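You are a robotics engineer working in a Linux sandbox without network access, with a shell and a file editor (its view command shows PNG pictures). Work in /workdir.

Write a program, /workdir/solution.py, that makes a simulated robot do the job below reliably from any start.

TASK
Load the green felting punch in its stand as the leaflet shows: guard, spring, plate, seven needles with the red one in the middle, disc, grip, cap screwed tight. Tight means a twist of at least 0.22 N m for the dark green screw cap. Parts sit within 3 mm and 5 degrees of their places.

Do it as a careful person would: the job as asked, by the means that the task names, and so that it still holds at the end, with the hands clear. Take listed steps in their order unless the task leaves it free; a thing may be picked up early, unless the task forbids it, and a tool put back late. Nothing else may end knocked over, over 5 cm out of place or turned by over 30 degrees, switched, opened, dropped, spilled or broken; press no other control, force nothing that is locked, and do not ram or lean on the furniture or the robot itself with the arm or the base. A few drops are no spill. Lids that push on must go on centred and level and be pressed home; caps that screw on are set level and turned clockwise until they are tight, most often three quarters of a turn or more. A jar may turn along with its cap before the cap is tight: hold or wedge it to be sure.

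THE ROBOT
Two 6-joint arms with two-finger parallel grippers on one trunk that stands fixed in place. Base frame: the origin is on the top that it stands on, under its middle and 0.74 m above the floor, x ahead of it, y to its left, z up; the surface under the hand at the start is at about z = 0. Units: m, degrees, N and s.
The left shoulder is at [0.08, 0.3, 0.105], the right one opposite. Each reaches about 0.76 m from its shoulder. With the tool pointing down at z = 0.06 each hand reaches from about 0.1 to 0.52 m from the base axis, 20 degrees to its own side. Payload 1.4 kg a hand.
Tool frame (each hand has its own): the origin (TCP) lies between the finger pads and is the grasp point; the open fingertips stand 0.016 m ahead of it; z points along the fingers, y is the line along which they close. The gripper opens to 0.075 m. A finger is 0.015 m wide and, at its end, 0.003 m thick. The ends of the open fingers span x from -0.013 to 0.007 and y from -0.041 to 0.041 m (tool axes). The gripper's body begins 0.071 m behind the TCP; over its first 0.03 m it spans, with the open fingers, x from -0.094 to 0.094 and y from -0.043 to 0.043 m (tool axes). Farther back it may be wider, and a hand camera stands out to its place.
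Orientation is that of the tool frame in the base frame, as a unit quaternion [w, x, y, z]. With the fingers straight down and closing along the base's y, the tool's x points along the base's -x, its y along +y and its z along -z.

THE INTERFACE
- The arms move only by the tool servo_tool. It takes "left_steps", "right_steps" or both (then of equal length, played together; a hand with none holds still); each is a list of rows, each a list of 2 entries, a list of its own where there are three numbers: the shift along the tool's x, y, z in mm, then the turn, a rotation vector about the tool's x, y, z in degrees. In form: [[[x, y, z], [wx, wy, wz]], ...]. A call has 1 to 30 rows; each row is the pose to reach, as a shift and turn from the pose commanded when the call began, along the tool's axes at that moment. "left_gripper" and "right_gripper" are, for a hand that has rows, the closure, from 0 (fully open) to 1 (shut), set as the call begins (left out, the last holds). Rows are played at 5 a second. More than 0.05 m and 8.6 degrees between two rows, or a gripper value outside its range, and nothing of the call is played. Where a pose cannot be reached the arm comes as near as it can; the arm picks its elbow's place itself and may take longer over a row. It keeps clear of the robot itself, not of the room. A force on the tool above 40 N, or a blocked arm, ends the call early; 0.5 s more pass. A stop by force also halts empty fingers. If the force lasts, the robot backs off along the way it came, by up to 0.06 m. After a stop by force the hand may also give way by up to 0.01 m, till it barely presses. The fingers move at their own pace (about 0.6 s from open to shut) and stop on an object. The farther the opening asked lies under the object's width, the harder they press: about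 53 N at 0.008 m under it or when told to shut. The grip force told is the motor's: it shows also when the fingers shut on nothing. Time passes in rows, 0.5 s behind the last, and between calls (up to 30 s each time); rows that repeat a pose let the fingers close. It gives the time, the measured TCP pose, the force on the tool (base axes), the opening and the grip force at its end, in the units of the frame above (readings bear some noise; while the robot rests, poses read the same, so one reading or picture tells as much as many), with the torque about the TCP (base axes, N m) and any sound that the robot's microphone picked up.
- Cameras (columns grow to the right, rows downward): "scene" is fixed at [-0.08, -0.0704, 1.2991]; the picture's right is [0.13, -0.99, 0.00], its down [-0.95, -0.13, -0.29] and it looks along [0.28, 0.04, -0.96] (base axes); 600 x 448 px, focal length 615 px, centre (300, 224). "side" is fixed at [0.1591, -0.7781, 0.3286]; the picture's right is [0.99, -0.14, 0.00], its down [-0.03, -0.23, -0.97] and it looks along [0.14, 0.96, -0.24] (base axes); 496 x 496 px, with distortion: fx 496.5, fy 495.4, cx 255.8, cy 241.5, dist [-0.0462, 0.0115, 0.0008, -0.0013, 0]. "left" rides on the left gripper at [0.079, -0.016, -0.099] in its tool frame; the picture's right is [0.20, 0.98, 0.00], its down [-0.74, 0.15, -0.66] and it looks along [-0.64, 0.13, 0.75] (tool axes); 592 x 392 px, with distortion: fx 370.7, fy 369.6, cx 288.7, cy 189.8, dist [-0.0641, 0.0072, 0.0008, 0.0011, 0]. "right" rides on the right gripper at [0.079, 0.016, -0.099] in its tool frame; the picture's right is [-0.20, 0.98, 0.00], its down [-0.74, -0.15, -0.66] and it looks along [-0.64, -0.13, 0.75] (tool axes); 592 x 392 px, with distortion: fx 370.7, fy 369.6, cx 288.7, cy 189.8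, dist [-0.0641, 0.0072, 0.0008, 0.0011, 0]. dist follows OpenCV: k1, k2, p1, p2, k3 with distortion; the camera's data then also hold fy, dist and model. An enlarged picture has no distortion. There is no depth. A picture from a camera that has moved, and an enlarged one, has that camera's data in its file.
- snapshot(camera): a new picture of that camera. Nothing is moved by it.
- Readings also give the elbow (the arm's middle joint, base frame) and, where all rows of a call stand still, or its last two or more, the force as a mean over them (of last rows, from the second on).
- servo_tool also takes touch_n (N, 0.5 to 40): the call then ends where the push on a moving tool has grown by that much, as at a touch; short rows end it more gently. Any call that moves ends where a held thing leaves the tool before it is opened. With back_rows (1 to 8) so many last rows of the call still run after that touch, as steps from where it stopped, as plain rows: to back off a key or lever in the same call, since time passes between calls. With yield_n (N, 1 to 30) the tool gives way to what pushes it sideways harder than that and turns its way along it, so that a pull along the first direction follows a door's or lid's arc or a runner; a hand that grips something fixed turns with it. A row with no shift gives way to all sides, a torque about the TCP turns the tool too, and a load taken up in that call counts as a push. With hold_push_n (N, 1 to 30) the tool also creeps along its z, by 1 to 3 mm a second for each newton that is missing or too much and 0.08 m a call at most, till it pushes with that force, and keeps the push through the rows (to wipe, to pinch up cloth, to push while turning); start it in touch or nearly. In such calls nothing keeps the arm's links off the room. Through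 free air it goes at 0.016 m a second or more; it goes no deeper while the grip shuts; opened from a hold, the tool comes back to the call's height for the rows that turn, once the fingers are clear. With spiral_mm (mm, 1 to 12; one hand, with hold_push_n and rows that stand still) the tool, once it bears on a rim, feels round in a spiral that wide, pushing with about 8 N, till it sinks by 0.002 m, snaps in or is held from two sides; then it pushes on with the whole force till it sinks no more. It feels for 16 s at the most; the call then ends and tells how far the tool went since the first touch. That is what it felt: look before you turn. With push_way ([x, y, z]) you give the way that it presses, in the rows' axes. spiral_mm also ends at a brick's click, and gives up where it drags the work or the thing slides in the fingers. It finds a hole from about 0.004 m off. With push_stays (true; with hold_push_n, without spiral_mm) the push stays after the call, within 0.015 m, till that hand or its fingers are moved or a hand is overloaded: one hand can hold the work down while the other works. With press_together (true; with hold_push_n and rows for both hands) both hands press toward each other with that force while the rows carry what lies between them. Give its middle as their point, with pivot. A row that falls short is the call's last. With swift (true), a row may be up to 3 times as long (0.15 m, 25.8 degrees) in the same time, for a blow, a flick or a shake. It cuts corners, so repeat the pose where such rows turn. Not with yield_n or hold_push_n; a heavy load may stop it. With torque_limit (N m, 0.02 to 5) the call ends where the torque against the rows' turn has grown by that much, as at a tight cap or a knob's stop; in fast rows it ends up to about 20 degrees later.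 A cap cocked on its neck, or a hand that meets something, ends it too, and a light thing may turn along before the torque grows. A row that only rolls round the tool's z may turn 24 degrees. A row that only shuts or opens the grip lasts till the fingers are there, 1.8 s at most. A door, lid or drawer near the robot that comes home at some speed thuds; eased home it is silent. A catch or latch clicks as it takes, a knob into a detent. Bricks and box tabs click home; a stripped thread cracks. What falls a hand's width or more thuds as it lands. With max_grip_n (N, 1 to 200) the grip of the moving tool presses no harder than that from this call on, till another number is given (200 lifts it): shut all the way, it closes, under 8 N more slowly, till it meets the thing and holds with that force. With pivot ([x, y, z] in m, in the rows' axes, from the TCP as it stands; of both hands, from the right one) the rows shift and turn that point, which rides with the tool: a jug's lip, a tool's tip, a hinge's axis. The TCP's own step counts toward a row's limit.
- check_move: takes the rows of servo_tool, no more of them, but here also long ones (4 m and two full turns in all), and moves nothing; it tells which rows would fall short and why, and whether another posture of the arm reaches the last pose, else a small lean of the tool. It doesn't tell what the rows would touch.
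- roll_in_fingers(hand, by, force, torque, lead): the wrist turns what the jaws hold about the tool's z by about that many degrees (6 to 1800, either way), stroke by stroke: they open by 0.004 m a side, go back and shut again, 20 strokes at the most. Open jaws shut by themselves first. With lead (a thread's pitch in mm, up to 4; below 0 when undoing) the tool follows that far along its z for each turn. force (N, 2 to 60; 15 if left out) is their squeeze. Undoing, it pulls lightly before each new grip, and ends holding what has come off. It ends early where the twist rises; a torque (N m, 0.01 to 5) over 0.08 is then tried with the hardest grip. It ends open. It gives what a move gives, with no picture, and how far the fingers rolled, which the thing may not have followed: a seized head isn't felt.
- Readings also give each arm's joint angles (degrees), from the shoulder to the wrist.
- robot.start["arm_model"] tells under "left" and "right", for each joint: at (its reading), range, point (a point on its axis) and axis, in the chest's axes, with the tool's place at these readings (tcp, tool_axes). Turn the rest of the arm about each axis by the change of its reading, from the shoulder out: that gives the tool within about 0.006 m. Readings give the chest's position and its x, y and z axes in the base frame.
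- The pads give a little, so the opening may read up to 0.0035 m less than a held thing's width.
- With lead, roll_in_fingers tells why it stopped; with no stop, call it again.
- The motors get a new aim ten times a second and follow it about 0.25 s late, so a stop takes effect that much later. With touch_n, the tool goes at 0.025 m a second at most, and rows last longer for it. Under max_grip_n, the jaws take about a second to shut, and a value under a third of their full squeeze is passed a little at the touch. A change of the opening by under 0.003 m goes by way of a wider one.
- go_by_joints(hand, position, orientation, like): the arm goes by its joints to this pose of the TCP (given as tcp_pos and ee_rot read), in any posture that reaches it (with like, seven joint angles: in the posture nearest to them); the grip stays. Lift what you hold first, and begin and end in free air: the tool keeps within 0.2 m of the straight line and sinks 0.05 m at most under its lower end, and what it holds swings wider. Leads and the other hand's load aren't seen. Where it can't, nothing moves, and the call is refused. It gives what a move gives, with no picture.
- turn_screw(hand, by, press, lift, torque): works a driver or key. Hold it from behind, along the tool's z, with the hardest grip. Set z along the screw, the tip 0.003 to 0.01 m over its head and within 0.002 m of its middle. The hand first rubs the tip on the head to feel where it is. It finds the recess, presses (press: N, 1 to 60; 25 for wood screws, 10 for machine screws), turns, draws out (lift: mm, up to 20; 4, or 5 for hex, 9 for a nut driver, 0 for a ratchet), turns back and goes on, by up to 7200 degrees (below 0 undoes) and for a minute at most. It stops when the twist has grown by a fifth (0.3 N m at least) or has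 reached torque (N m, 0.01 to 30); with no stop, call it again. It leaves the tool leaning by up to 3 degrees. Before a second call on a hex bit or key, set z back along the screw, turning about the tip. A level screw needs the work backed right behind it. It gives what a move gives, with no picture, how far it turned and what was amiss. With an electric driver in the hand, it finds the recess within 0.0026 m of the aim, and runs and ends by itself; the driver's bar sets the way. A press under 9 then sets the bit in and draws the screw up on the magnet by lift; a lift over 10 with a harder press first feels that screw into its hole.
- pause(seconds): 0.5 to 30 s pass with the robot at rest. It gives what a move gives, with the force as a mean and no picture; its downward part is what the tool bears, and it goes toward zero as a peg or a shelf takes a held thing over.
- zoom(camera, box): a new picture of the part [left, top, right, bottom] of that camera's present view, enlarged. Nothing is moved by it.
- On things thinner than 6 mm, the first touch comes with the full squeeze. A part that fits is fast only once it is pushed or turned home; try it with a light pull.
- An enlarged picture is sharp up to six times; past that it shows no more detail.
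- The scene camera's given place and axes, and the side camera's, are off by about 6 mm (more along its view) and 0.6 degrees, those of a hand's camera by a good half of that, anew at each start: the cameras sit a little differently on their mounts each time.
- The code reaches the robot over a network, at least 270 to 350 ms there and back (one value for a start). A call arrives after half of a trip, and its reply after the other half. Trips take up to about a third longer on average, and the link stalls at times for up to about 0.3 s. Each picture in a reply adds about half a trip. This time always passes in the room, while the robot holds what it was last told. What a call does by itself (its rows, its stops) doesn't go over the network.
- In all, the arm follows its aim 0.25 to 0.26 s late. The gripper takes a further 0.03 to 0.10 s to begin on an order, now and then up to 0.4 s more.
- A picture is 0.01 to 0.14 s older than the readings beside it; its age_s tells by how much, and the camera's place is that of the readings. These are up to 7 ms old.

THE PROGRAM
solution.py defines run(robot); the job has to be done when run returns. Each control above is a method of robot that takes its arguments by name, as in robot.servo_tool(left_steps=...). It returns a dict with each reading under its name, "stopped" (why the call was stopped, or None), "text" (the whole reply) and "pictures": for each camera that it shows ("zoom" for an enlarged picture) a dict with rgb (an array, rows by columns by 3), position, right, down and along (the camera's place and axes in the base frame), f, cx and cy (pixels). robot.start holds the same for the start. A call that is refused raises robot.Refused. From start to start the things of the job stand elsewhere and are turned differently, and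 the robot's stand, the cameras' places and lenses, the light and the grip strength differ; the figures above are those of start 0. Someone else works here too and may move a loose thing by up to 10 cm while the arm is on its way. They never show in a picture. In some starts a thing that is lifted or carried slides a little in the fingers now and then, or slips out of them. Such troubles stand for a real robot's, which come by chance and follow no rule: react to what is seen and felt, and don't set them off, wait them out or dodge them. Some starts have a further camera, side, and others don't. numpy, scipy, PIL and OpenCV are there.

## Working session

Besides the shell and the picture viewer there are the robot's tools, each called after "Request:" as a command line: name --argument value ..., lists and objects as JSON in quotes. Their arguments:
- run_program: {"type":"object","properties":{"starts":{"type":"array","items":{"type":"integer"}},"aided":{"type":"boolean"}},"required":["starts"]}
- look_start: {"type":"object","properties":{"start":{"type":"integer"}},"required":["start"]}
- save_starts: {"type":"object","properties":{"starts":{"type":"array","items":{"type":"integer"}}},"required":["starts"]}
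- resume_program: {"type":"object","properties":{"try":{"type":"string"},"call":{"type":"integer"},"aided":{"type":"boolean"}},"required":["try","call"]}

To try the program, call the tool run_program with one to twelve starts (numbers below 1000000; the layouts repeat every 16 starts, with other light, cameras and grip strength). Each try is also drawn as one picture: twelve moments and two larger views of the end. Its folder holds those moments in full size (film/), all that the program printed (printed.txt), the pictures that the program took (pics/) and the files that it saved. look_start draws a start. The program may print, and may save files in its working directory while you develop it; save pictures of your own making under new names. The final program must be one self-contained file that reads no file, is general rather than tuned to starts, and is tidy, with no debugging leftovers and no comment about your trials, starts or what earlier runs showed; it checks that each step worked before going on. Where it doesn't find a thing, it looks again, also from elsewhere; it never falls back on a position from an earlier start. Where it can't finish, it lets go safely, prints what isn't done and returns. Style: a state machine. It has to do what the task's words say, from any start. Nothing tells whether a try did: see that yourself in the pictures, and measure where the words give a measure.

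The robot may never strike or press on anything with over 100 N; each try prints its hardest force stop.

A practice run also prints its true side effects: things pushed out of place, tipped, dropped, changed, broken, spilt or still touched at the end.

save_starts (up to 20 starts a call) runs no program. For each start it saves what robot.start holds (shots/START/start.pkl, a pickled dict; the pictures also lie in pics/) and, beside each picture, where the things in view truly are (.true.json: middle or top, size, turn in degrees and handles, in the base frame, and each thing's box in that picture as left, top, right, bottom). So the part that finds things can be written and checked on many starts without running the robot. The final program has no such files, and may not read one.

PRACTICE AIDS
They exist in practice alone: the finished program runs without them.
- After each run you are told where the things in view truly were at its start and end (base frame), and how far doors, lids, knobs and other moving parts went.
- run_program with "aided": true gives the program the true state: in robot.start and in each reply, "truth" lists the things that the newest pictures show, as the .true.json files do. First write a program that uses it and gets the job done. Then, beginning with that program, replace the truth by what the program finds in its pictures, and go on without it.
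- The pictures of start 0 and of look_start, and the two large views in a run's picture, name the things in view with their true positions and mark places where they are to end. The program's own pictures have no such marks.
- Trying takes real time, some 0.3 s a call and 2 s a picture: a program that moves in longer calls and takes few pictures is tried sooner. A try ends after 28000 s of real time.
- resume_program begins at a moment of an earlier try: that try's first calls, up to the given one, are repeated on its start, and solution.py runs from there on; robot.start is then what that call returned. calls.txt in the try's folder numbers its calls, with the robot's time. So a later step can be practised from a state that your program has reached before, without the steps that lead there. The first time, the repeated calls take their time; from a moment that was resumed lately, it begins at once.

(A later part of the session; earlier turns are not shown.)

```bash
cd /workdir && ls && cat mk.sh final.sh && wc -l src/*.py && cat src/job.py
```

```text
AS.pkl
AS2.pkl
AS3.pkl
BODY.pkl
BODYF.pkl
CAL.pkl
JAM.pkl
JAM2.pkl
MIS.pkl
O.pkl
P.pkl
PL.pkl
Q2.pkl
RK.pkl
RL.pkl
S.pkl
SC.pkl
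__pycache__
a1.py
a10.py
a11.py
a12.py
a13.py
a14.py
a15.py
a16.py
a17.py
a18.py
a19.py
a2.py
a3.py
a4.py
a5.py
a6.py
a7.py
a8.py
a9.py
an_as.py
an_as2.py
an_as3.py
an_as4.py
an_as5.py
an_as6.py
an_as7.py
an_as8.py
an_as9.py
an_bite.py
an_body.py
an_body2.py
an_cal.py
an_cal2.py
an_cam.py
an_ch.py
an_disc.py
an_j39.py
an_j39b.py
an_jam.py
an_jam2.py
an_k.py
an_mis.py
an_off.py
an_pl.py
an_press.py
an_pulse.py
an_pulse2.py
an_q.py
an_q2.py
an_reach.py
an_reg.py
an_scan.py
an_scan2.py
an_scan3.py
an_sl.py
an_sl2.py
an_slide.py
an_spot.py
an_spot2.py
an_tilt.py
an_trueslide.py
an_wrap.py
dims.py
disc_rows.pkl
ed.py
exp
fake.py
final.sh
fk.sh
lib.py
mk.sh
mkpl.py
mont.py
n.sh
old
pics
runs
s1.py
s2.py
s3.py
s4.py
s5.py
s6.py
s7.py
s8.py
s9.py
scan.pkl
shots
solution.py
src
start0
t.py
t1.py
t10.py
t11.py
t2.out
t2.py
t3.py
t4.py
t5.py
t6.py
t7.py
t8.py
t9.py
tm.py
tr.sh
tt.py
v
#!/bin/bash
cat src/kin.py src/vis.py src/shapes.py src/arm.py src/scene.py src/job.py "$@" src/dev.py > solution.py && python3 -m py_compile solution.py
#!/bin/bash
cat src/head.py src/kin.py src/vis.py src/shapes.py src/arm.py src/scene.py src/job.py | grep -v '  #dev$' > ${1:-solution.py} && python3 -m py_compile ${1:-solution.py} && ! grep -n 'note(\|show(\|record(\|DEV\|#dev' ${1:-solution.py}
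   375 src/arm.py
    66 src/dev.py
     7 src/head.py
   879 src/job.py
   156 src/kin.py
   134 src/scene.py
   102 src/shapes.py
   374 src/vis.py
  2093 total


@dataclass(frozen=True)
class Part:
    """A part of the punch. Heights are those of its foot above the table."""

    name: str
    shape: object
    width: float    # between the jaws
    bite: float     # how far the fingertips reach below its top
    stages: tuple   # heights on its way in, each with how well it has to be centred there, if it is in sight
    seat: float     # where it rests when it is home
    period: float = 0    # the turn after which it looks the same again, if it is not simply round
    hole: int = 0      # its place among the plate's holes
    inside: bool = False    # whether it is held by spreading the fingers in it

    def loose(self, play):
        """The opening at which the jaws stand off it by so much in all."""
        return max(self.width - play, 0) if self.inside else self.width + play

    def fills(self, opening):
        """Whether jaws that press with this opening hold it."""
        low, high = (-6, SPREAD - 0.7) if self.inside else (-4, 2)
        return max(self.width + low, 0.35) < opening < self.width + high

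    @property
    def mouth(self):
        return self.stages[0][0]


NEEDLE_STAGES = ((104, 0.9), (91, 1.2), (70, 1.5))
PARTS = {part.name: part for part in (
    Part("guard", GUARD, 14.5, 7.0, ((96, 1.0), (62, 0.6), (48, None)), 20, inside=True),
    Part("spring", SPRING, 32.6, 8.0, ((96, 0.8), (78, 0.9)), 55, period=360),
    Part("plate", PLATE, 39.2, 10.0, ((96, 0.6), (80.5, 1.0)), 80, period=60),
    Part("red needle", NEEDLE, 2.0, 14.0, NEEDLE_STAGES, 23),
    *(Part(f"needle {hole}", NEEDLE, 2.0, 14.0, NEEDLE_STAGES, 23, hole=hole) for hole in range(1, 7)),
    Part("disc", DISC, 32.8, 8.0, ((108.5, 0.45), (102.5, 0.6)), 102),
    Part("grip", GRIP, 50.4, 13.0, ((120, 1.0), (96, 0.5), (84, 1.0), (61, 1.2)), 60),
    Part("cap", CAP, 49.0, 24.0, ((121, 1.2), (108, 0.8), (96, 0.7), (89, 1.0)), 89, period=22.5))}
FINGERTIP = np.array([[5.0, 0.0, 16.7], [-5.8, 0.0, 16.1]])
SLANTS = [(lean, 0) for lean in range(5, 46, 5)]
AWKWARD_SLANTS = list(itertools.product(range(-40, 0, 5), range(-12, 13, 6)))
UNKNOWN = Block(np.eye(4), (2000, 2000), 0, 88)
CRUISE = 58.0
FOLDED = 141.0
CAP_BITE = 24.0
PITCH = 3.0
NIPS = (6.5, 8.5, 10.5)
TRIAL_LIFTS = (12.0, 32.0)
NEEDLE_LIFT = 88.0
SPREAD = 5.0
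SQUEEZE = 25.0
TIGHT = 0.48
CAP_HOME = 80.0
FREE_TURN = 960.0
RETRIES = 5


def grasp_pose(top, bite, heading, lean, roll=0):
    """The tool pose whose fingertips reach by bite below the top of an upright part, centred on its axis."""
    axes = hand_axes(heading, lean)
    patch = FINGERTIP.mean(0) - np.array([0.17, 0, 0.47]) * bite
    T = pose(axes, np.r_[(top - axes @ patch)[:2], top[2] - bite - (FINGERTIP @ axes[2]).min()])
    return moved(T, np.r_[0, 0, 0, np.cross(axes[:, 1], UP) * np.radians(roll)], top - UP * bite) if roll else T


def drawn_up(T, height):
    """A tool pose lifted by a height in the plane of its jaws."""
    way = UP - T[:3, 1] * T[2, 1]
    return shifted(T, way / way[2] * height)


def balls_round(shape, T):
    count = int(shape.high / max(2 * shape.radius, 10)) + 1
    centres = line((0, 0, 0), (0, 0, shape.high), count)[0]
    return np.c_[apply(T, centres), np.full(count, np.hypot(shape.radius, shape.high / count / 2))]


class Job:
    """The state machine. Each state is a method that returns the name of the next."""

    def __init__(self, robot):
        self.rig = Rig(robot)
        self.state = "prepare"
        self.places = {}
        self.fitted = {}
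        self.bare = None
        self.needles = dict.fromkeys(range(len(SLOTS)))
        self.rack_read = False
        self.tried = collections.defaultdict(list)
        self.rack_levels = collections.defaultdict(list)
        self.arm = self.held = self.turn = self.caught = self.stroke = None
        self.troubles = collections.Counter()
        self.offered = self.released = False
        self.turned = 0.0
        self.tight = False

    @property
    def part(self):
        return next((part for part in PARTS.values() if part.name not in self.fitted), None)

    @property
    def source(self):
        """The thing on the table that is needed next."""
        if "barrel" not in self.places:
            return "barrel"
        return "rack" if self.part.shape is NEEDLE else self.part.name

    @property
    def hopeless(self):
        return self.troubles[len(self.fitted)] > RETRIES

    @property
    def swerve(self):
        """By how much to vary a camera's bearing, so that a new try does not repeat the last."""
        return (0, 20, -20)[self.troubles[len(self.fitted)] % 3]

    def blocks(self, without=None):
        """The obstacles on the table."""
        mast = upright(np.mean([arm.errors[6:9] for arm in self.rig.arms], 0) * [1, 1, 0])
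        blocks = [Block(mast, (0, 0), 48, 45), Block(mast, (0, 0), 38, 115),
                  Block(shifted(mast, [-70, 0, 0]), (65, 0), 26, 900)]
        if without is None:
            blocks.append(Block(np.eye(4), (2000, 2000), 0, CRUISE - 20))
        for name, T in self.places.items():
            if name == "barrel":
                blocks += [Block(T, (41, 61), 0, 12), Block(T, (37, 44), 0, 56)]
                blocks += [Block(T, (0, 0), 26, self.stack().high)] if without != name else []
            elif name == "rack":
                blocks += [Block(T, (26, 112), 0, 8), Block(T, (16, 110), 0, 46)]
                blocks += [Block(T, (2, 90), 3, 88)] if without != name else []
            elif name == "leaflet":
                blocks.append(Block(T @ pose(rot([0, 0.42, 0]), [0, 0, 0]) @ upright([30, 0, 0]), (30, 212), 0, 300))
            elif name != without:
                blocks.append(Block(T, (0, 0), PARTS[name].shape.radius, PARTS[name].shape.high))
        return blocks

    def stack(self):
        """What shows of the stand and the punch, in the barrel's frame."""
        shown = {"plate": PLATE, "disc": DISC, "grip": GRIP, "cap": PLAIN_CAP}
        parts = [(shown[name], T) for name, T in self.fitted.items() if name in shown]
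        return Group([(STAND, np.eye(4)), (BARREL, np.eye(4)), *parts])

    def screens(self, without):
        """The shapes that may hide a thing from a camera, with their poses."""
        shapes = {"barrel": self.stack(), "rack": RACK, "cap": CAP, "plate": PLATE}
        return [*((Jaws(arm.opening), arm.tool()) for arm in self.rig.arms),
                *((shapes[name], T) for name, T in self.places.items() if name in shapes and name != without)]

    def park(self):
        for arm in self.rig.arms:
            self.rig.travel(arm, arm.rest, self.blocks())

    def prepare(self):
        """Place each hand's camera on its hand by the sight of the open fingers."""
        for arm in self.rig.arms:
            view = self.rig.look(arm, arm.tool()[:3, 3], 40)
            view.T = arm.told_mount
            T, support = find(view, Jaws(arm.opening), np.eye(4), tilt=0.35, spin=0.35, span=12, depths=range(-9, 10, 3))
            note("mount", arm.side, T[:3, 3], support); show("mount", [view], [(Jaws(arm.opening), T)])  #dev
            arm.mount = inv(T) @ arm.told_mount
            self.rig.travel(arm, arm.rest, [UNKNOWN])
        return "survey"

    def vacant(self, T, view):
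        """Whether nothing that is known stands at a place on the table, or hides it in a view."""
        point = T[:3, 3]
        sight = point + UP * 30 + np.outer(SIGHT, unit(view.eye - point))
        behind = "leaflet" in self.places and oblong(*apply(inv(self.places["leaflet"]), point)[:2] - [300, 0], (300, 260))
        return (not behind and all(block.clearance(np.array([[*point, 0.0]])) > 8 for block in self.blocks("table"))
                and all(np.linalg.norm(point[:2] - arm.kin.base) > 60 for arm in self.rig.arms)
                and not any(shape.contains(apply(inv(place), sight)).any() for shape, place in self.screens("table")))

    def spot(self, overview, tiles, close_up):
        """Note the places of the things not yet placed that one camera's views show."""
        places = self.places
        if "leaflet" not in places and (T := find_leaflet(overview)) is not None:
            places["leaflet"] = T
        for _, T in find_round({"barrel"} - set(places), tiles):
            if "barrel" not in places and self.vacant(T, overview):
                T = find_standing(close_up(T, 90), (STAND, STAND_FOOT, BARREL), T, range(-90, 90, 4))
                places.update({} if T is None else {"barrel": T})
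        if "rack" not in places and (T := find_rack(overview)) is not None and self.vacant(T, overview):
            T = find_standing(close_up(T, 130), (RACK, RACK_FOOT), T, range(-6, 7, 2))
            places.update({} if T is None else {"rack": T})
        for name, T in find_round(set(TOPS) - {"barrel", *places, *self.fitted}, tiles):
            if name not in places and self.vacant(T, overview):
                places[name] = T

    def survey(self):
        """Find the things on the table with the scene camera, the arms out of its way."""
        self.park()
        zoom = functools.partial(self.rig.zoom, "scene", camera_pose(self.rig.lenses["scene"]))
        self.places = {name: T for name, T in self.places.items() if name == "barrel"}
        self.rack_read = False
        tiles = [zoom([x, y, 0], 165) for x in (60, 330) for y in (-220, 30, 280)]
        overview = zoom([250, 30, 0], 450)
        self.spot(overview, tiles, lambda T, radius: zoom(apply(T, UP * 40), radius))
        self.bare = bare_spots(overview)
        return "calibrate" if "barrel" in self.places else "search"

    def search(self):
        """Look over the table with the hands' cameras for what the scene camera has not shown."""
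        rig, wanted = self.rig, self.source
        blocks = [*self.blocks(), UNKNOWN]
        for x, y in itertools.product((20, 180, 340), (-240, -80, 80, 240)):
            arm, other, target = rig.arms[y < 0], rig.arms[y > 0], np.array([x, y, 0.0])
            radial = bearing(target[:2] - arm.kin.base)
            with contextlib.suppress(Trouble):
                q = rig.vantage(arm, [target], lambda b, e, d: abs(b - radial) / 40 + abs(e - 68) / 10 + abs(d - 340) / 40,
                                blocks, rig.bulk(other, other.rest), extent=60)
                rig.travel(other, other.rest, blocks)
                rig.travel(arm, q, blocks)
                rig.grip(arm, 75)
                view = rig.look(arm, target, 1000)
                self.spot(view, [view], lambda T, radius: view)
                show("search", [view])  #dev
            if wanted in self.places:
                return "calibrate"
        raise Trouble(f"the {wanted} is nowhere to be seen")

    def calibrate(self):
        """Learn each arm's errors by looking at the barrel from several sides."""
        rig, barrel = self.rig, self.places["barrel"]
        target = apply(barrel, [0, 0, 78])
        for arm in (arm for arm in rig.arms if len(arm.sightings) < 4):
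            radial = bearing(target[:2] - arm.kin.base) + self.swerve
            for swerve, slope, far in ((0, 44, 250), (0, 52, 170), (-35, 36, 190), (0, 28, 240), (35, 40, 180)):
                first = not arm.sightings
                q = rig.vantage(arm, [target], lambda b, e, d: abs(b - radial - swerve) / 20 + abs(e - slope) / 10 + abs(d - far) / 40,
                                self.blocks(), rig.bulk(rig.other(arm)), berth=40 if first else 18)
                rig.travel(arm, q, self.blocks())
                T, screens = barrel, self.screens("barrel")
                if first:
                    T = find(rig.look(arm, target, 100), self.stack(), T, screens, spin=10, span=80, tilts=(-6, 0, 6),
                             spins=(-7, 0, 7), depths=range(-32, 33, 8))[0]
                view = rig.look(arm, apply(T, UP * 78), 45)
                T, support = find(view, BARREL, T, screens, spin=10, span=20, tilts=(-3, 0, 3), spins=(-4, 0, 4),
                                  depths=range(-12, 13, 4))
                note("calibrate", arm.side, q, apply(T, [0, 0, 78]) - target, np.degrees(rotvec(T[:3, :3])), support); show("cal", [view], [(BARREL, T)])  #dev
                if support > 0.6:
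                    arm.learn(T, barrel, 85, spin=1.0)
            note("errors", arm.side, arm.errors, arm.misfit(arm.errors)[10:].reshape(-1, 6).std(0))  #dev
            if len(arm.sightings) < 4:
                raise Trouble(f"the {arm.side} camera does not find the barrel")
            rig.travel(arm, arm.rest, self.blocks())
        return "choose"

    def choose(self):
        if self.part is None:
            return "tighten"
        if self.source not in self.places:
            return "search"
        if self.part.shape is not NEEDLE:
            return "pick"
        return "draw" if self.rack_read else "read_rack"

    def plan_place(self, arm, part, held):
        """The room that a hand has at best with a held part over the barrel, and the part's turn that gives it."""
        rig, barrel = self.rig, self.places["barrel"]
        other, options = rig.other(arm), []
        bulk, blocks = rig.bulk(other, other.rest), self.blocks("barrel")
        straight = bearing(barrel[:2, 3] - arm.kin.base) - bearing(held[1, :2]) + 90 - bearing(barrel[:2, 0])
        turns = straight + np.sign(arm.kin.base[1]) * np.array([0, -15, 15, -30, 30, -45, 45])
        if part.shape is PLATE:
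            turns = turns + wrap(30 - turns, 60)
< truncated lines 408-759 >
...  others = [(self.stack(), self.places["barrel"]), (Jaws(arm.opening if part.inside else part.width), arm.tool())]
        if shape is NEEDLE:
            T, support = find_needle(views, guess, max(2, 106 - guess[2, 3]), shape.high - part.bite - 1)
        else:
            found, pinch = [], apply(guess, UP * (shape.high - part.bite / 2))
            for swing in np.radians([0, -6, 6, -12, 12, -18, 18]):
                trial = moved(guess, np.r_[0, 0, 0, arm.tool()[:3, 1] * swing], pinch)
                found.append(find_in_pair(views, shape, trial, others, tilt=3, spin=0.01 + part.period, span=8, keep=2))
                if np.mean(found[-1][1]) > 0.62:
                    break
            T, support = max(found, key=lambda item: sum(item[1]))
            support = [loose_support(view, shape, T, others, share) for view, share in zip(views, support)]
        note("measure", part.name, "foot", (T - self.goal(0))[:3, 3], "tilt", np.degrees(T[:2, 2]), "change", (T - guess)[:3, 3], np.array(support), arm.opening, true_place(part, self)); show("measure " + part.name, views, [(shape, T), others[0]], others)  #dev
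        if min(support) < 0.25:
            raise Trouble(f"the {part.name} is not seen in the hand")
        self.held = inv(arm.tool()) @ T
        if shape is not PLATE:
            self.turn += bearing((inv(guess) @ T)[:2, 0])
        return T

    def centre(self, height, within):
        """Centre the held part over its place, its foot at about a height. Returns the true height."""
        arm, part = self.arm, self.part
        outside = height == part.mouth
        point = UP * min(part.mouth - height, part.shape.high) * (part.shape in (GUARD, SPRING, NEEDLE))
        turned = np.array([1.3, 1.3, 1.2 if part.shape is PLATE else 12.0])
        for attempt in range(6):
            if attempt or outside:
                self.rig.trim(arm, self.goal(height) @ inv(self.held), apply(self.held, point), 0.8 * within, turned)
            T = self.measure()
            if T[2, 3] > height + 5 and not outside:
                raise Trouble(f"the {part.name} does not go in")
            slack = 1 + 0.25 * max(attempt - 1, 0)
            askew = apart(T, self.goal(0))[1] if part.shape is PLATE else tilt_of(T)
            if np.linalg.norm((apply(T, point) - self.goal(0)[:3, 3])[:2]) < within * slack and askew < 2 * slack:
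                return T[2, 3]
            height = height if outside else T[2, 3]
        raise Trouble(f"the {part.name} does not come to the middle")

    def insert(self):
        """Lower the part into its place stage by stage, centring it at each, and let it go."""
        rig, arm, part = self.rig, self.arm, self.part
        self.offered = True
        self.measure()
        rig.line(arm, self.goal(part.mouth + 0.5) @ inv(self.held), pace=3)
        now = part.mouth
        for height, within in part.stages:
            if height < part.mouth:
                rig.line(arm, raised(arm.tool(), height - now), pace=max(2.0, (now - height) / 8), free=False)
                note("lowered", (arm.tool() @ self.held - self.goal(0))[:3, 3], arm.force)  #dev
            now = self.centre(height, within) if within else (arm.tool() @ self.held)[2, 3]
            if now > height + 5:
                raise Trouble(f"the {part.name} does not go in")
        self.released = True
        self.let_go(max(self.stack().high, now + part.shape.high, part.seat + part.shape.high) + 12)
        return "check"

    def find_released(self, views):
        """The pose of a round part that was let go, home or caught on its way there; None if it does not show."""
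        part, screens, found = self.part, self.screens(self.part.name), []
        spins = {SPRING: np.arange(0, 360, 15), CAP: np.arange(0, 22.5, 2.8), PLATE: np.arange(-20, 21, 4)}.get(part.shape, [0])
        snags = np.arange(part.mouth - 4, max(part.seat + 3, 84 - part.shape.high), -2)
        for height in (*snags, part.seat):
            tilts = [np.zeros(3)] if height == part.seat else [np.zeros(3), *circle(0.09, 0, 6)[0]]
            trials = [moved(self.goal(height) @ upright([0, 0, 0], spin), np.r_[0, 0, 0, tilt],
                            self.goal(height + part.shape.high)[:3, 3]) for tilt in tilts for spin in spins]
            T, support = fit(views, part.shape, best_match(views, part.shape, trials, screens), screens,
                             shift=1, tilt=2, spin=0.01 + part.period)
            found.append((sum(support) / max(np.count_nonzero(support), 1) + 0.2 * (height == part.seat), T))
        note("  hypotheses", np.array([s for s, _ in found]))  #dev
        support, T = max(found, key=lambda item: item[0])
        return T if support > 0.53 else None

    def find_released_needle(self, views):
        """The pose of a needle that was let go, by the paint on its head; None if it does not show."""
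        seat, rim = self.goal(self.part.seat), apply(self.places["barrel"], circle(18.6, 105)[0])

        def paint(points):
            return np.array([warmth(view.sample(view.project(apply(seat, points))))
                             - np.median(warmth(view.sample(view.project(rim)))) for view in views])

        lifts = np.arange(1, 52)
        painted = paint(np.outer(NEEDLE.high + lifts, UP)).min(0) > 0.2
        note("  paint", paint(HEAD).max(1), lifts[painted])  #dev
        if paint(HEAD).max(1).mean() > 0.13:
            return raised(seat, painted.argmin()) if painted[:5].all() else seat
        return raised(seat, lifts[painted].max()) if painted.sum() > 12 else None

    def peer(self, swerve):
        """Bring the working hand's camera over the punch, and the other hand's beside it."""
        rig, arm, target = self.rig, self.arm, apply(self.places["barrel"], UP * 95)
        other, toward = rig.other(arm), bearing(target[:2] - arm.kin.base) + swerve
        q = rig.vantage(arm, [target], lambda b, e, d: abs(b - toward) / 20 + abs(e - 65) / 6 + d / 80,
                        self.blocks(), rig.bulk(other))
        rig.travel(arm, q, self.blocks())
        rig.travel(other, self.watch(target, [q]), self.blocks())

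    def review(self):
        """Look at the punch from new places."""
        self.peer(self.swerve)
        return "check"

    def check(self):
        """See that the part sits in its place. The guard does when it has dropped out of sight."""
        part, barrel = self.part, self.places["barrel"]
        seat = self.goal(part.seat)
        for swerve in (0, -25, 25):
            if swerve:
                self.peer(swerve)
            views = self.barrel_views(65, max(part.seat + part.shape.high, 110), [(part.shape, seat)])
            T = self.find_released_needle(views) if part.shape is NEEDLE else self.find_released(views)
            T = seat if T is None and part.shape is GUARD and self.released else T
            show("placed " + part.name, views, [(part.shape, seat if T is None else T)], [(BARREL, barrel)])  #dev
            if T is not None:
                break
        self.offered = self.released = False
        if T is None:
            raise Trouble(f"the {part.name} is not in the punch")
        note("placed", part.name, (T - self.goal(0))[:3, 3], tilt_of(T), apart(T, seat)[1], true_place(part, self))  #dev
        if T[2, 3] > part.seat + 2.2 or (apart(T, seat)[1] if part.shape is PLATE else tilt_of(T)) > 4:
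            self.caught, self.offered = T, True
            return "retake"
        self.fitted[part.name] = upright((inv(barrel) @ seat)[:3, 3], bearing((inv(barrel) @ T)[:2, 0]))
        return "choose"

    def retake(self):
        """Lift a part that has not gone home off the punch again."""
        part, axes = self.part, self.arm.tool()[:3, :3]
        self.troubles[len(self.fitted)] += 1
        if self.hopeless:
            return "clear"
        self.rig.grip(self.arm, part.loose(12))
        self.enclose(part, self.caught, (bearing(axes[:2, 1]) - 90, 180 - tilt_of(axes)))
        self.take(part, self.caught, part.mouth + 17 - self.caught[2, 3])
        return "carry"

    def plan_strokes(self, top):
        """The arm, lean and headings of the best clockwise stroke round the cap."""
        rig, options, blocks = self.rig, [], self.blocks("barrel")
        for arm, lean in itertools.product(rig.arms, range(0, 31, 5)):
            other, stroke = rig.other(arm), []
            bulk, radial = rig.bulk(other, other.rest), bearing(top[:2] - arm.kin.base)
            for heading in radial + np.arange(90, -91, -10):
                postures = [arm.solve(grasp_pose(top, bite, heading, lean)) for bite in (CAP_BITE + 5, -18)]
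                free = min(rig.room(arm, q, blocks, 65, bulk) for q in postures) > 15
                stroke = [*stroke[-10:], heading] if free else []
                if stroke:
                    options.append((len(stroke) - lean / 10 - abs(np.mean(stroke) - radial) / 100, arm, lean, stroke))
        return max(options, key=lambda option: option[0])[1:]

    def round_cap(self, heading, bite=CAP_BITE):
        """The tool pose round the cap for a heading."""
        top = apply(self.places["barrel"] @ self.fitted["cap"], UP * CAP.high)
        return grasp_pose(top, bite, heading, self.stroke[0])

    def see_cap(self):
        """Measure how far down the cap has got. Returns its pose."""
        barrel = self.places["barrel"]
        views = self.barrel_views(60, 135)
        others = [(GRIP, barrel @ upright(UP * PARTS["grip"].seat)), (Jaws(self.arm.opening), self.arm.tool())]
        T, support = find_in_pair(views, CAP, barrel @ self.fitted["cap"], others, tilt=3, spin=22.5, span=4, keep=2,
                                  spins=np.arange(0, 22.5, 2.8))
        note("cap", (T - barrel)[:3, 3], tilt_of(T), wrap(bearing(T[:2, 0]), 22.5), np.array(support), true_place(PARTS["cap"], self), [(t["yaw"], t["tilt"]) for t in DEV["last"].get("truth", []) if t["name"] in (NAMES["cap"], NAMES["barrel"])]); show("cap", views, [(CAP, T)], others)  #dev
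        if min(support) < 0.25:
            raise Trouble("the cap is not seen on the barrel")
        self.fitted["cap"] = upright(UP * T[2, 3], bearing((inv(barrel) @ T)[:2, 0]))
        return T

    def tighten(self):
        """Bring an open hand round the cap, and the other hand's camera beside it."""
        rig = self.rig
        top = apply(self.places["barrel"] @ self.fitted["cap"], UP * CAP.high)
        self.arm, *self.stroke = self.plan_strokes(top)
        arm, other, headings = self.arm, rig.other(self.arm), self.stroke[1]
        note("strokes", arm.side, self.stroke[0], headings[0], headings[-1])  #dev
        postures = [arm.solve(self.round_cap(heading, bite)) for bite in (-15, CAP_BITE) for heading in headings]
        bulk = np.vstack([rig.bulk(arm, q) for q in postures])
        watch = rig.vantage(other, [top - UP * 35], lambda b, e, d: abs(e - 22) / 10 + d / 80, self.blocks(), bulk)
        rig.travel(other, watch, self.blocks())
        rig.grip(arm, 65)
        rig.travel(arm, postures[0], self.blocks())
        rig.travel(other, watch, self.blocks())
        self.see_cap()
        rig.line(arm, self.round_cap(headings[0]), pace=5)
        return "screw"

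    def screw(self):
        """Turn the cap clockwise by one stroke, near the end of its thread bit by bit until the twist is enough."""
        rig, arm, (_, (first, *_, last)) = self.rig, self.arm, self.stroke
        rig.take_hold(arm)
        rig.trim(arm, self.round_cap(first), np.zeros(3), within=0.8)
        rig.grip(arm, 0, force=SQUEEZE + 5)
        if not PARTS["cap"].fills(arm.opening):
            raise Trouble("the jaws have not got hold of the cap")
        heading, twist = first, 0.0
        while heading > last and twist < TIGHT:
            free_turn = min(FREE_TURN - self.turned, (self.fitted["cap"][2, 3] - CAP_HOME) * 360 / PITCH + heading - first)
            turn = min(max(free_turn, 5), heading - last)
            headings = np.linspace(heading, heading - turn, int(turn / 4) + 2)[1:]
            heading, self.turned = heading - turn, self.turned + turn
            if stopped := rig.follow(arm, [arm.solve(self.round_cap(h, CAP_BITE + 1 + (first - h) * PITCH / 360))
                                           for h in headings], free=False):
                raise Trouble(f"the {arm.side} arm was stopped: {stopped}")
            twist = arm.moment[2]
            note(" turned", self.turned, heading - bearing(arm.tool()[:2, 1]) + 90, "F", arm.force, "M", arm.moment, arm.opening)  #dev
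        self.fitted["cap"] = self.fitted["cap"] @ upright(UP * (heading - first) * PITCH / 360, heading - first)
        rig.grip(arm, 65)
        if twist >= TIGHT or self.turned > FREE_TURN + 720:
            self.tight = twist >= TIGHT
            return "prove"
        rig.follow(arm, [arm.solve(self.round_cap(h)) for h in np.linspace(heading, first, 16)])
        self.see_cap()
        return "screw"

    def prove(self):
        """See that the cap has become tight at the end of its thread, and not by catching on the way."""
        self.rig.line(self.arm, raised(self.arm.tool(), CAP_BITE + 15))
        if self.see_cap()[2, 3] > CAP_HOME + 2.5:
            self.tight = False
            raise Trouble("the cap has not come down")
        return "clear"

    def holding(self):
        return self.arm is not None and len(self.arm.load) > 0 and self.part.fills(self.arm.opening)

    def recover(self):
        """Lift the hand clear after a trouble; go on with what it still holds, or else look afresh."""
        rig, arm = self.rig, self.arm
        if arm is not None:
            if not self.holding():
                arm.load = arm.load[:0]
                rig.grip(arm, (self.part or PARTS["cap"]).loose(12))
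            with contextlib.suppress(Trouble):
                for _ in range(12):
                    if min(block.clearance(arm.hand(arm.tool())) for block in self.blocks()) < 8:
                        rig.line(arm, raised(arm.tool(), 15), pace=4)
        if self.holding():
            stuck = self.troubles[len(self.fitted)] % 2 == 0 and self.part.shape is not NEEDLE
            return "set_down" if stuck or self.hopeless else "carry"
        if self.hopeless or self.tight:
            return "clear"
        return "review" if self.offered else "survey"

    def clear(self):
        self.park()


def run(robot):
    job = Job(robot)
    job = resumed(job, robot)  #dev
    while job.state:
        if checkpoint(job): break  #dev
        try:
            job.state = getattr(job, job.state)()
        except (Trouble, robot.Refused) as trouble:
            note("TROUBLE", job.state, trouble)  #dev
            job.troubles[len(job.fitted)] += 1
            job.state = "recover" if job.troubles[len(job.fitted)] < RETRIES + 4 else None
    left = [name for name in PARTS if name not in job.fitted] + ["tightening the cap"] * (not job.tight)
    if left:
        print("Not done:", ", ".join(left))
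```

```bash
cd /workdir && sed -n 235,430p src/job.py
```

```text
                if first:
                    T = find(rig.look(arm, target, 100), self.stack(), T, screens, spin=10, span=80, tilts=(-6, 0, 6),
                             spins=(-7, 0, 7), depths=range(-32, 33, 8))[0]
                view = rig.look(arm, apply(T, UP * 78), 45)
                T, support = find(view, BARREL, T, screens, spin=10, span=20, tilts=(-3, 0, 3), spins=(-4, 0, 4),
                                  depths=range(-12, 13, 4))
                note("calibrate", arm.side, q, apply(T, [0, 0, 78]) - target, np.degrees(rotvec(T[:3, :3])), support); show("cal", [view], [(BARREL, T)])  #dev
                if support > 0.6:
                    arm.learn(T, barrel, 85, spin=1.0)
            note("errors", arm.side, arm.errors, arm.misfit(arm.errors)[10:].reshape(-1, 6).std(0))  #dev
            if len(arm.sightings) < 4:
                raise Trouble(f"the {arm.side} camera does not find the barrel")
            rig.travel(arm, arm.rest, self.blocks())
        return "choose"

    def choose(self):
        if self.part is None:
            return "tighten"
        if self.source not in self.places:
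            return "search"
        if self.part.shape is not NEEDLE:
            return "pick"
        return "draw" if self.rack_read else "read_rack"

    def plan_place(self, arm, part, held):
        """The room that a hand has at best with a held part over the barrel, and the part's turn that gives it."""
        rig, barrel = self.rig, self.places["barrel"]
        other, options = rig.other(arm), []
        bulk, blocks = rig.bulk(other, other.rest), self.blocks("barrel")
        straight = bearing(barrel[:2, 3] - arm.kin.base) - bearing(held[1, :2]) + 90 - bearing(barrel[:2, 0])
        turns = straight + np.sign(arm.kin.base[1]) * np.array([0, -15, 15, -30, 30, -45, 45])
        if part.shape is PLATE:
            turns = turns + wrap(30 - turns, 60)
        for rank, turn in enumerate(turns):
            postures = [arm.solve(barrel @ upright(self.aside(part) + UP * height, turn) @ inv(held))
                        for height in (part.mouth + 20, part.stages[-1][0])]
            room = min(15, *(min(rig.room(arm, q, blocks, part.loose(10), bulk), arm.kin.margin(q)) for q in postures))
            options.append((room - 0.5 * rank, turn))
            if room >= 15:
                break
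        return max(options)

    def grasp_postures(self, arm, part, top, way, lift, leeway):
        """The postures that taking a part calls for: over it, at it, lifted, and off it to all sides by some leeway."""
        grasp = grasp_pose(top, part.bite, *way)
        poses = [drawn_up(grasp, height) for height in (part.bite + max(20, CRUISE - top[2]), -3, lift)]
        return [arm.solve(T) for T in poses + [shifted(grasp, off) for off in circle(leeway, -5, 6)[0]]]

    def plan_grasp(self, part, top, lift, blocks, across, vetted):
        """The arm and the way (heading, lean, roll) to take a part: one that can also fit it, if there is any."""
        rig, options, best = self.rig, [], (np.inf, None, None)
        for arm, heading, slant in itertools.product(rig.arms, range(-180, 180, 10), SLANTS + AWKWARD_SLANTS):
            reach, (lean, roll) = top[:2] - arm.kin.base, slant
            cost = abs(lean - 20) / 5 if slant in SLANTS else np.inf if part.shape is NEEDLE else 14 + abs(roll) / 4
            cost += abs(wrap(heading - bearing(reach))) / 30 + max(np.linalg.norm(reach) - 330, 0) / 60
            cost += 0 if across is None else max(abs(wrap(heading - across, 180)) - 35, 0) / 10
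            cost += sum(3 for side, (h, n, r) in self.tried[part.name]
                        if side == arm.side and abs(wrap(h - heading)) <= 20 and abs(n - lean) <= 5 and r == roll)
            options.append((cost, arm, (heading, *slant)))
        for cost, arm, way in sorted(options, key=lambda option: option[0]):
            if cost >= best[0]:
                break
            T, other = grasp_pose(top, part.bite, *way), rig.other(arm)
            postures = [arm.solve(drawn_up(T, height)) for height in (0, lift)]
            margin = min(map(arm.kin.margin, postures))
            if margin < 4:
                continue
            room = min(rig.room(arm, q, blocks, part.loose(12), rig.bulk(other, other.rest)) for q in postures)
            sight = np.linspace([*(drawn_up(T, CRUISE - 10) @ arm.mount)[:3, 3], 0], [*top, 8], 12)
            cost += 0.1 * max(10 - room, 0) ** 2 + 0.02 * max(12 - margin, 0) ** 2
            cost += 2 * any(block.clearance(sight) < 0 for block in blocks) + 0.3 * max(postures[0][2] - FOLDED, 0)
            if room > 0 and cost < best[0] and way[1:] in SLANTS:
                room = self.plan_place(arm, part, inv(T) @ upright(top - UP * part.shape.high))[0] - 3
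                cost += 0.03 * max(12 - room, 0) ** 2
            if room > 0 and cost < best[0] and vetted(arm, way):
                best = cost, arm, way
        note("grasp plan", part.name, best[0], best[1] and best[1].side, best[2])  #dev
        return best[1:]

    def approach(self, part, top, lift, blocks, across=None):
        """Bring an open hand over a part, in another way if one was tried before. Returns the way to take it."""
        rig, near = self.rig, None

        def vetted(arm, way):
            postures = self.grasp_postures(arm, part, top, way, lift, leeway)
            return arm is not near or rig.allowed(arm, [*np.linspace(arm.q, postures[0], 9)[1:-1], *postures])

        for leeway in (8, 8, 8, 8, 5, 5, 2, 2):
            arm, way = self.plan_grasp(part, top, lift, blocks, across, vetted)
            if arm is None:
                continue
            self.tried[part.name].append((arm.side, way))
            postures, other = self.grasp_postures(arm, part, top, way, lift, leeway), rig.other(arm)
            if near or min(gap(rig.bulk(arm, q)[:-len(LIMBS) + 1], rig.bulk(other)) for q in postures[:3]) < 55:
                rig.travel(other, other.rest, self.blocks())
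            rig.grip(arm, part.loose(12))
            self.arm = arm
            near = arm if rig.try_travel(arm, postures[0], self.blocks()) else None
            if near and vetted(arm, way):
                return way
        raise Trouble(f"no hand can take the {part.name}")

    def enclose(self, part, T, way):
        """Lower the open jaws round a part that stands at T."""
        rig, arm = self.rig, self.arm
        grasp = grasp_pose(apply(T, UP * part.shape.high), part.bite, *way)
        over = drawn_up(grasp, part.bite + 5)
        rig.line(arm, over, pace=6)
        rig.trim(arm, over, FINGERTIP[0], within=1.5)
        rig.line(arm, drawn_up(arm.tool(), (grasp - arm.tool())[2, 3]), pace=3, free=False)
        if (arm.tool() - grasp)[2, 3] > 4:
            raise Trouble(f"the fingers do not get down to the {part.name}")
        within, askew = (0.6, 1.0) if part.shape is NEEDLE else (1.0, 2.5)
        rig.trim(arm, grasp, FINGERTIP[0], within, turned=(askew, askew, 9))
        note("at grasp", (inv(grasp) @ arm.tool())[:3, 3], np.degrees(rotvec((inv(grasp) @ arm.tool())[:3, :3])))  #dev

    def take(self, part, T, lift):
        """Close the jaws on a part that stands between them at T, and lift it."""
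        rig, arm, shape = self.rig, self.arm, part.shape
        self.held = inv(arm.tool()) @ T
        self.held[1, 3] -= apply(self.held, UP * shape.high)[1]
        rig.grip(arm, part.width + SPREAD if part.inside else 0, force=SQUEEZE)
        note("gripped", arm.opening)  #dev
        if not part.fills(arm.opening):
            raise Trouble(f"the jaws have not got hold of the {part.name}")
        arm.load = balls_round(shape, self.held)
        self.places.pop(part.name, None)
        rig.line(arm, drawn_up(arm.tool(), lift), pace=4 if shape is NEEDLE else 10)

    def pick(self):
        """Take a loose part from the table."""
        rig, part = self.rig, self.part
        shape, known = part.shape, self.places[part.name]
        way = self.approach(part, apply(known, [0, 0, shape.high]), CRUISE, self.blocks(part.name))
        arm, screens = self.arm, self.screens(part.name)
        view = rig.look(arm, apply(known, [0, 0, shape.high / 2]), 45)
        spins = np.arange(12) * part.period / 12 if part.period else (0,)
        T, support = find(view, shape, known, screens, tilt=0.5, spin=0.01 + part.period, span=25,
                          depths=range(-15, 16, 5), spins=spins, keep=5)
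        note("seen", part.name, (T - known)[:3, 3], tilt_of(T), support); show("see " + part.name, [view], [(shape, T)], screens)  #dev
        if support < 0.42:
            raise Trouble(f"the {part.name} is not where it was")
        if support > 0.55 and shape is not SPRING:
            in_hand = inv(arm.tool()) @ T
            arm.learn(T, pose(levelled(T), known[:3, 3]), shape.high, doubt=3.0)
            T = arm.tool() @ in_hand
            foot = T[:3, 3]
        else:
            foot = standing(view, T, shape.high)[:3, 3]
        T = pose(levelled(T), foot)
        self.enclose(part, T, way)
        self.take(part, T, CRUISE)
        return "carry" if way[1:] in SLANTS else "set_down"

    def set_down(self):
        """Stand the held part on a free spot, from where it can be taken in a better way."""
        rig, arm, part, blocks, options = self.rig, self.arm, self.part, self.blocks("table"), []
        for (x, y), swerve in itertools.product(self.bare, range(-75, 76, 25)):
            reach = [x, y] - arm.kin.base
            if 170 < np.linalg.norm(reach) < 330 and x > 60 and abs(y) < 300:
                T = upright([x, y, 2], bearing(reach) + swerve + 90 - bearing(self.held[1, :2])) @ inv(self.held)
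                space = min(block.clearance(np.array([[x, y, 0, part.shape.radius]])) for block in blocks)
                if space > 20 and arm.kin.margin(arm.solve(raised(T, CRUISE))) > 5:
                    room = rig.room(arm, arm.solve(T), blocks, part.loose(12))
                    options.append((min(room, space / 2, 20) - abs(swerve) / 30, T, [x, y, 0]))
        if not options:
            raise Trouble(f"there is no free spot for the {part.name}")
        _, T, spot = max(options, key=lambda option: option[0])
        self.offered = False
        note("set down", spot)  #dev
        rig.travel(arm, arm.solve(raised(T, CRUISE)), self.blocks())
        rig.line(arm, T, pace=5, free=False)
        self.let_go(CRUISE + part.shape.high)
        if part.shape is NEEDLE:
            return "clear"
        self.places[part.name] = upright(spot)
        self.tried.pop(part.name)
        return "clear" if self.hopeless else "pick"

    def let_go(self, height):
        """Free the part from the jaws and lift the fingertips to a height."""
        rig, arm = self.rig, self.arm
        rig.grip(arm, self.part.loose(8))
        arm.load = arm.load[:0]
        rig.line(arm, drawn_up(arm.tool(), height - apply(arm.tool(), FINGERTIP)[:, 2].min()), pace=8)

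    def rack_view(self, arm, point, radius):
        """A view of a point of the rack, and the rack's pose in it."""
        view, screens = self.rig.look(arm, apply(self.places["rack"], point), radius), self.screens("rack")
        slots = [(NEEDLE if k in self.needles else EMPTY_SLOT, upright(slot)) for k, slot in enumerate(SLOTS)]
        shape = Group([(RACK, np.eye(4)), *slots])
        T, support = find(view, shape, self.places["rack"], screens, tilt=0.02, spin=5, span=14, depths=(-5, 0, 5),
                          spins=range(-8, 9, 2))
        support = loose_support(view, shape, T, screens, support)
        note("rack", arm.side, (T - self.places["rack"])[:3, 3], apart(T, self.places["rack"])[1], tilt_of(T), support); show("rack", [view], [(shape, T)], self.screens("rack"))  #dev
        if support < 0.38:
```

```bash
cd /workdir && sed -n 430,610p src/job.py
```

```text
        if support < 0.38:
            raise Trouble("the rack is not where it was")
        return view, T

    def standing_rack(self, arm, point, radius):
        """The same for a rack that stands: one view tells its distance poorly, so all of an arm's views set its level."""
        view, T = self.rack_view(arm, point, radius)
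        self.rack_levels[arm.side].append(T[2, 3])
        seen, level = apply(T, point), np.clip(np.median(self.rack_levels[arm.side]), -4.5, 4.5)
        T = shifted(T, view.on_level(view.project(seen), point[2] + level) - seen)
        self.places["rack"] = upright(T[:3, 3] * [1, 1, 0], bearing(T[:2, 0]))
        return view, T

    def read_rack(self):
        """See which slots of the rack hold a needle, and which of these is red."""
        rig, rack = self.rig, self.places["rack"]
        across = bearing(rack[:2, 0]) + self.swerve
        arm = min(rig.arms, key=lambda arm: np.linalg.norm(rack[:2, 3] - arm.kin.base))
        other = rig.other(arm)
        rig.travel(other, other.rest, self.blocks())
        rig.grip(arm, 14)
        q = rig.vantage(arm, apply(rack, SLOTS + UP * NEEDLE.high),
                        lambda b, e, d: abs(wrap(b - across, 180)) / 20 + abs(e - 40) / 10 + abs(d - 215) / 40,
                        self.blocks(), rig.bulk(other), extent=12)
        rig.travel(arm, q, self.blocks())
        view, T = self.standing_rack(arm, UP * 65, 90)
        self.needles, self.rack_read = {}, True
        for k, slot in enumerate(SLOTS):
            needle, (support,) = find_needle([view], T @ upright(slot), 40, 75, span=3, swing=5)
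            red, green, _ = np.median(needle_colours(view, needle, np.arange(PAINT + 2, 75)), 0)
            note(" slot", k, support, red, green, _, apply(inv(T) @ needle, [0, 0, 70]) - slot)  #dev
            if support > 0.3:
                self.needles[k] = green < 0.55 * red
        return "draw"

    def line_up(self, T, way, bite):
        """Bring the open jaws round a needle in its slot, in line with its lower part. Returns where it stands."""
        rig, arm, low = self.rig, self.arm, UP * 12
        for attempt in range(3):
            grasp = grasp_pose(apply(T, UP * NEEDLE.high), bite, *way)
            if abs((arm.tool() - grasp)[2, 3]) > 1.2:
                rig.line(arm, grasp, pace=4, free=False)
            rig.trim(arm, grasp, apply(inv(grasp) @ T, low), 0.4, turned=(1.0, 1.0, 9.0))
            view = rig.look(arm, apply(T, UP * 55), 26)
            seen, (support,) = find_needle([view], T, 40, 72, span=4, swing=5)
            note("  line up", bite, apply(inv(arm.tool()) @ seen, np.outer([0, 12, 38, 72], UP))[:, 1], (arm.tool() - grasp)[2, 3], (seen - T)[2, 3], support); show("line up", [view], [(NEEDLE, seen)])  #dev
            if support < 0.3:
                raise Trouble(f"the {self.part.name} is not between the jaws")
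            T = shifted(T, (apply(seen, low) - apply(T, low)) * [1, 1, 0])
            if abs(apply(inv(arm.tool()) @ T, low)[1]) < 0.45 and abs((arm.tool() - grasp)[2, 3]) <= 1.2:
                break
        return T

    def nip(self, T, way):
        """Nip a needle by its very head to turn its hook flat, which under a deep grip can wedge it in its slot."""
        for bite in NIPS:
            T = self.line_up(T, way, bite)
            self.rig.grip(self.arm, 0, force=SQUEEZE)
            nipped = self.part.fills(self.arm.opening)
            note("nipped", self.arm.opening)  #dev
            self.rig.grip(self.arm, self.part.loose(8))
            if nipped:
                return T
        raise Trouble(f"the jaws do not meet the {self.part.name}")

    def rack_stays(self, rack, hole):
        """Whether the rack still stands where it stood, as seen round one of its holes."""
        try:
            view, after = self.rack_view(self.arm, hole, 55)
        except Trouble:
            return False
        was, now = apply(rack, hole), apply(after, hole)
        note("after lift", now - was, np.linalg.norm(np.cross(now - was, unit(was - view.eye))), self.arm.opening, self.arm.force)  #dev
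        return np.linalg.norm(np.cross(now - was, unit(was - view.eye))) < 3

    def draw(self):
        """Draw a needle from the rack bit by bit, seeing that the rack stays down."""
        rig, part, rack = self.rig, self.part, self.places["rack"]
        slots = [k for k, red in self.needles.items() if red == (part.hole == 0)]
        if not slots:
            raise Trouble(f"the rack does not hold the {part.name}")
        slot = SLOTS[slots[0]]
        hole = np.r_[slot[:2], RACK.high]
        way = self.approach(part, apply(rack, slot + UP * NEEDLE.high), NEEDLE_LIFT, self.blocks("rack"), bearing(rack[:2, 0]))
        arm = self.arm
        view, rack = self.standing_rack(arm, hole, 55)
        T, (support,) = find_needle([view], rack @ upright(slot), 40, 75, span=3, swing=5)
        note("needle", slots[0], apply(inv(rack) @ T, [0, 0, 70]) - slot, tilt_of(T), support); show("see needle", [view], [(NEEDLE, T)], [(RACK, rack)])  #dev
        if support < 0.3:
            raise Trouble(f"the {part.name} is not in its slot")
        del self.needles[slots[0]]
        T = self.line_up(self.nip(upright(apply(T, UP * 12) - UP * 12), way), way, part.bite)
        grasp = arm.tool()
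        self.take(part, T, TRIAL_LIFTS[0])
        for lift in (*TRIAL_LIFTS[1:], NEEDLE_LIFT):
            if not self.rack_stays(rack, hole):
                rig.line(arm, grasp, pace=3, free=False)
                self.let_go(CRUISE + RACK.high)
                raise Trouble(f"the {part.name} sticks in the rack")
            rig.line(arm, drawn_up(grasp, lift), pace=6)
        return "carry"

    def aside(self, part):
        """How far a part's place lies off the barrel's axis."""
        return apply(self.fitted["plate"], HOLES[part.hole]) * [1, 1, 0] if part.hole else np.zeros(3)

    def goal(self, height):
        """The pose of the present part at a height over its place."""
        return self.places["barrel"] @ upright(self.aside(self.part) + UP * height, self.turn)

    def watch(self, target, postures):
        """The posture in which the other hand's camera sees a target from the side, clear of the working arm."""
        rig, arm = self.rig, self.arm
        other, bulk = rig.other(arm), np.vstack([rig.bulk(arm, q) for q in postures])
        own = bearing(target - (arm.tool(postures[0]) @ arm.mount)[:3, 3])
        if other.opening < 70:
            rig.grip(other, 75)
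        sight = target - (other.tool() @ other.mount)[:3, 3]
        if (not self.swerve and abs(wrap(bearing(sight) - own, 180)) > 55 and np.linalg.norm(sight) < 240
                and rig.sees(other, other.q, target, 28, bulk) and rig.room(other, other.q, (), other=bulk) > 5):
            return other.q + other.slack
        across = own + 90 + self.swerve
        return rig.vantage(other, [target], lambda b, e, d: abs(wrap(b - across, 180)) / 20 + abs(e - 30) / 12 + d / 80,
                           self.blocks(), bulk, extent=38)

    def carry(self):
        """Bring the part over its place, and the other hand's camera beside it."""
        rig, arm, part = self.rig, self.arm, self.part
        load, arm.load = arm.load, arm.load[:0]
        room, self.turn = self.plan_place(arm, part, self.held)
        arm.load = load
        note("place room", room)  #dev
        if not self.holding():
            raise Trouble(f"the {part.name} has slipped out of the hand")
        if room < -8 and part.shape is not NEEDLE:
            self.troubles[len(self.fitted)] += 1
            return "set_down"
        if room < -8:
            raise Trouble(f"the {part.name} cannot be held over the barrel")
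        postures = [arm.solve(self.goal(height) @ inv(self.held)) for height in (part.mouth + 17, part.stages[-1][0])]
        other, watch = rig.other(arm), self.watch(self.goal(part.mouth + part.shape.high / 5)[:3, 3], postures)
        if rig.room(other, watch, ()) < 12:
            if rig.room(arm, postures[0], ()) < 5:
                rig.travel(other, other.rest, self.blocks())
            rig.travel(arm, postures[0], self.blocks())
        rig.travel(other, watch, self.blocks())
        rig.travel(arm, postures[0], self.blocks())
        rig.travel(other, watch, self.blocks())
        return "insert"

    def register(self, arm, view, others):
        """Set an arm's errors right by the sight of the punch, if enough of that is in the picture."""
        barrel, stack = self.places["barrel"], self.stack()
        if len(visible_outline(view, stack, barrel, others)[0]) < 60:
            return
        T, support = find(view, stack, barrel, others, shift=1.5, tilt=0.1, spin=0.1, span=8, depths=(0,))
        support = loose_support(view, stack, T, others, support)
        if support > 0.4 and self.part and self.part.shape in (NEEDLE, DISC):
            T = fit([view], PLATE, T @ self.fitted["plate"], [*others, (BARREL, T)], shift=1.5, tilt=0.1, spin=5.0,
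                    reaches=(0.7, 0.35, 0.15))[0]
            if arm is self.arm:
                self.fitted["plate"] = upright(UP * PARTS["plate"].seat, bearing((inv(barrel) @ T)[:2, 0]))
            T = T @ inv(self.fitted["plate"])
        shift = apply(barrel, UP * 95) - apply(T, UP * 95)
        note("  register", arm.side, shift, support)  #dev
        if support < min(0.24 + 0.025 * np.linalg.norm(shift), 0.5):
            show("lost", [view], [(stack, T)], others)  #dev
            raise Trouble(f"the {arm.side} camera does not find the barrel")
        arm.errors[6:9] += shift
        view.T = shifted(view.T, shift)

    def barrel_views(self, low, high, others=()):
        """Both hands' views of the punch between two heights, the working hand's first."""
        others, views = [*others, *((Jaws(arm.opening), arm.tool()) for arm in self.rig.arms)], []
        radius = max((high - low) / 2 + 8, 46 if "disc" in self.fitted else 38)
        for arm in (self.arm, self.rig.other(self.arm)):
            views.append(self.rig.look(arm, apply(self.places["barrel"], UP * (low + high) / 2), radius))
            self.register(arm, views[-1], others)
        return views

    def measure(self):
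```

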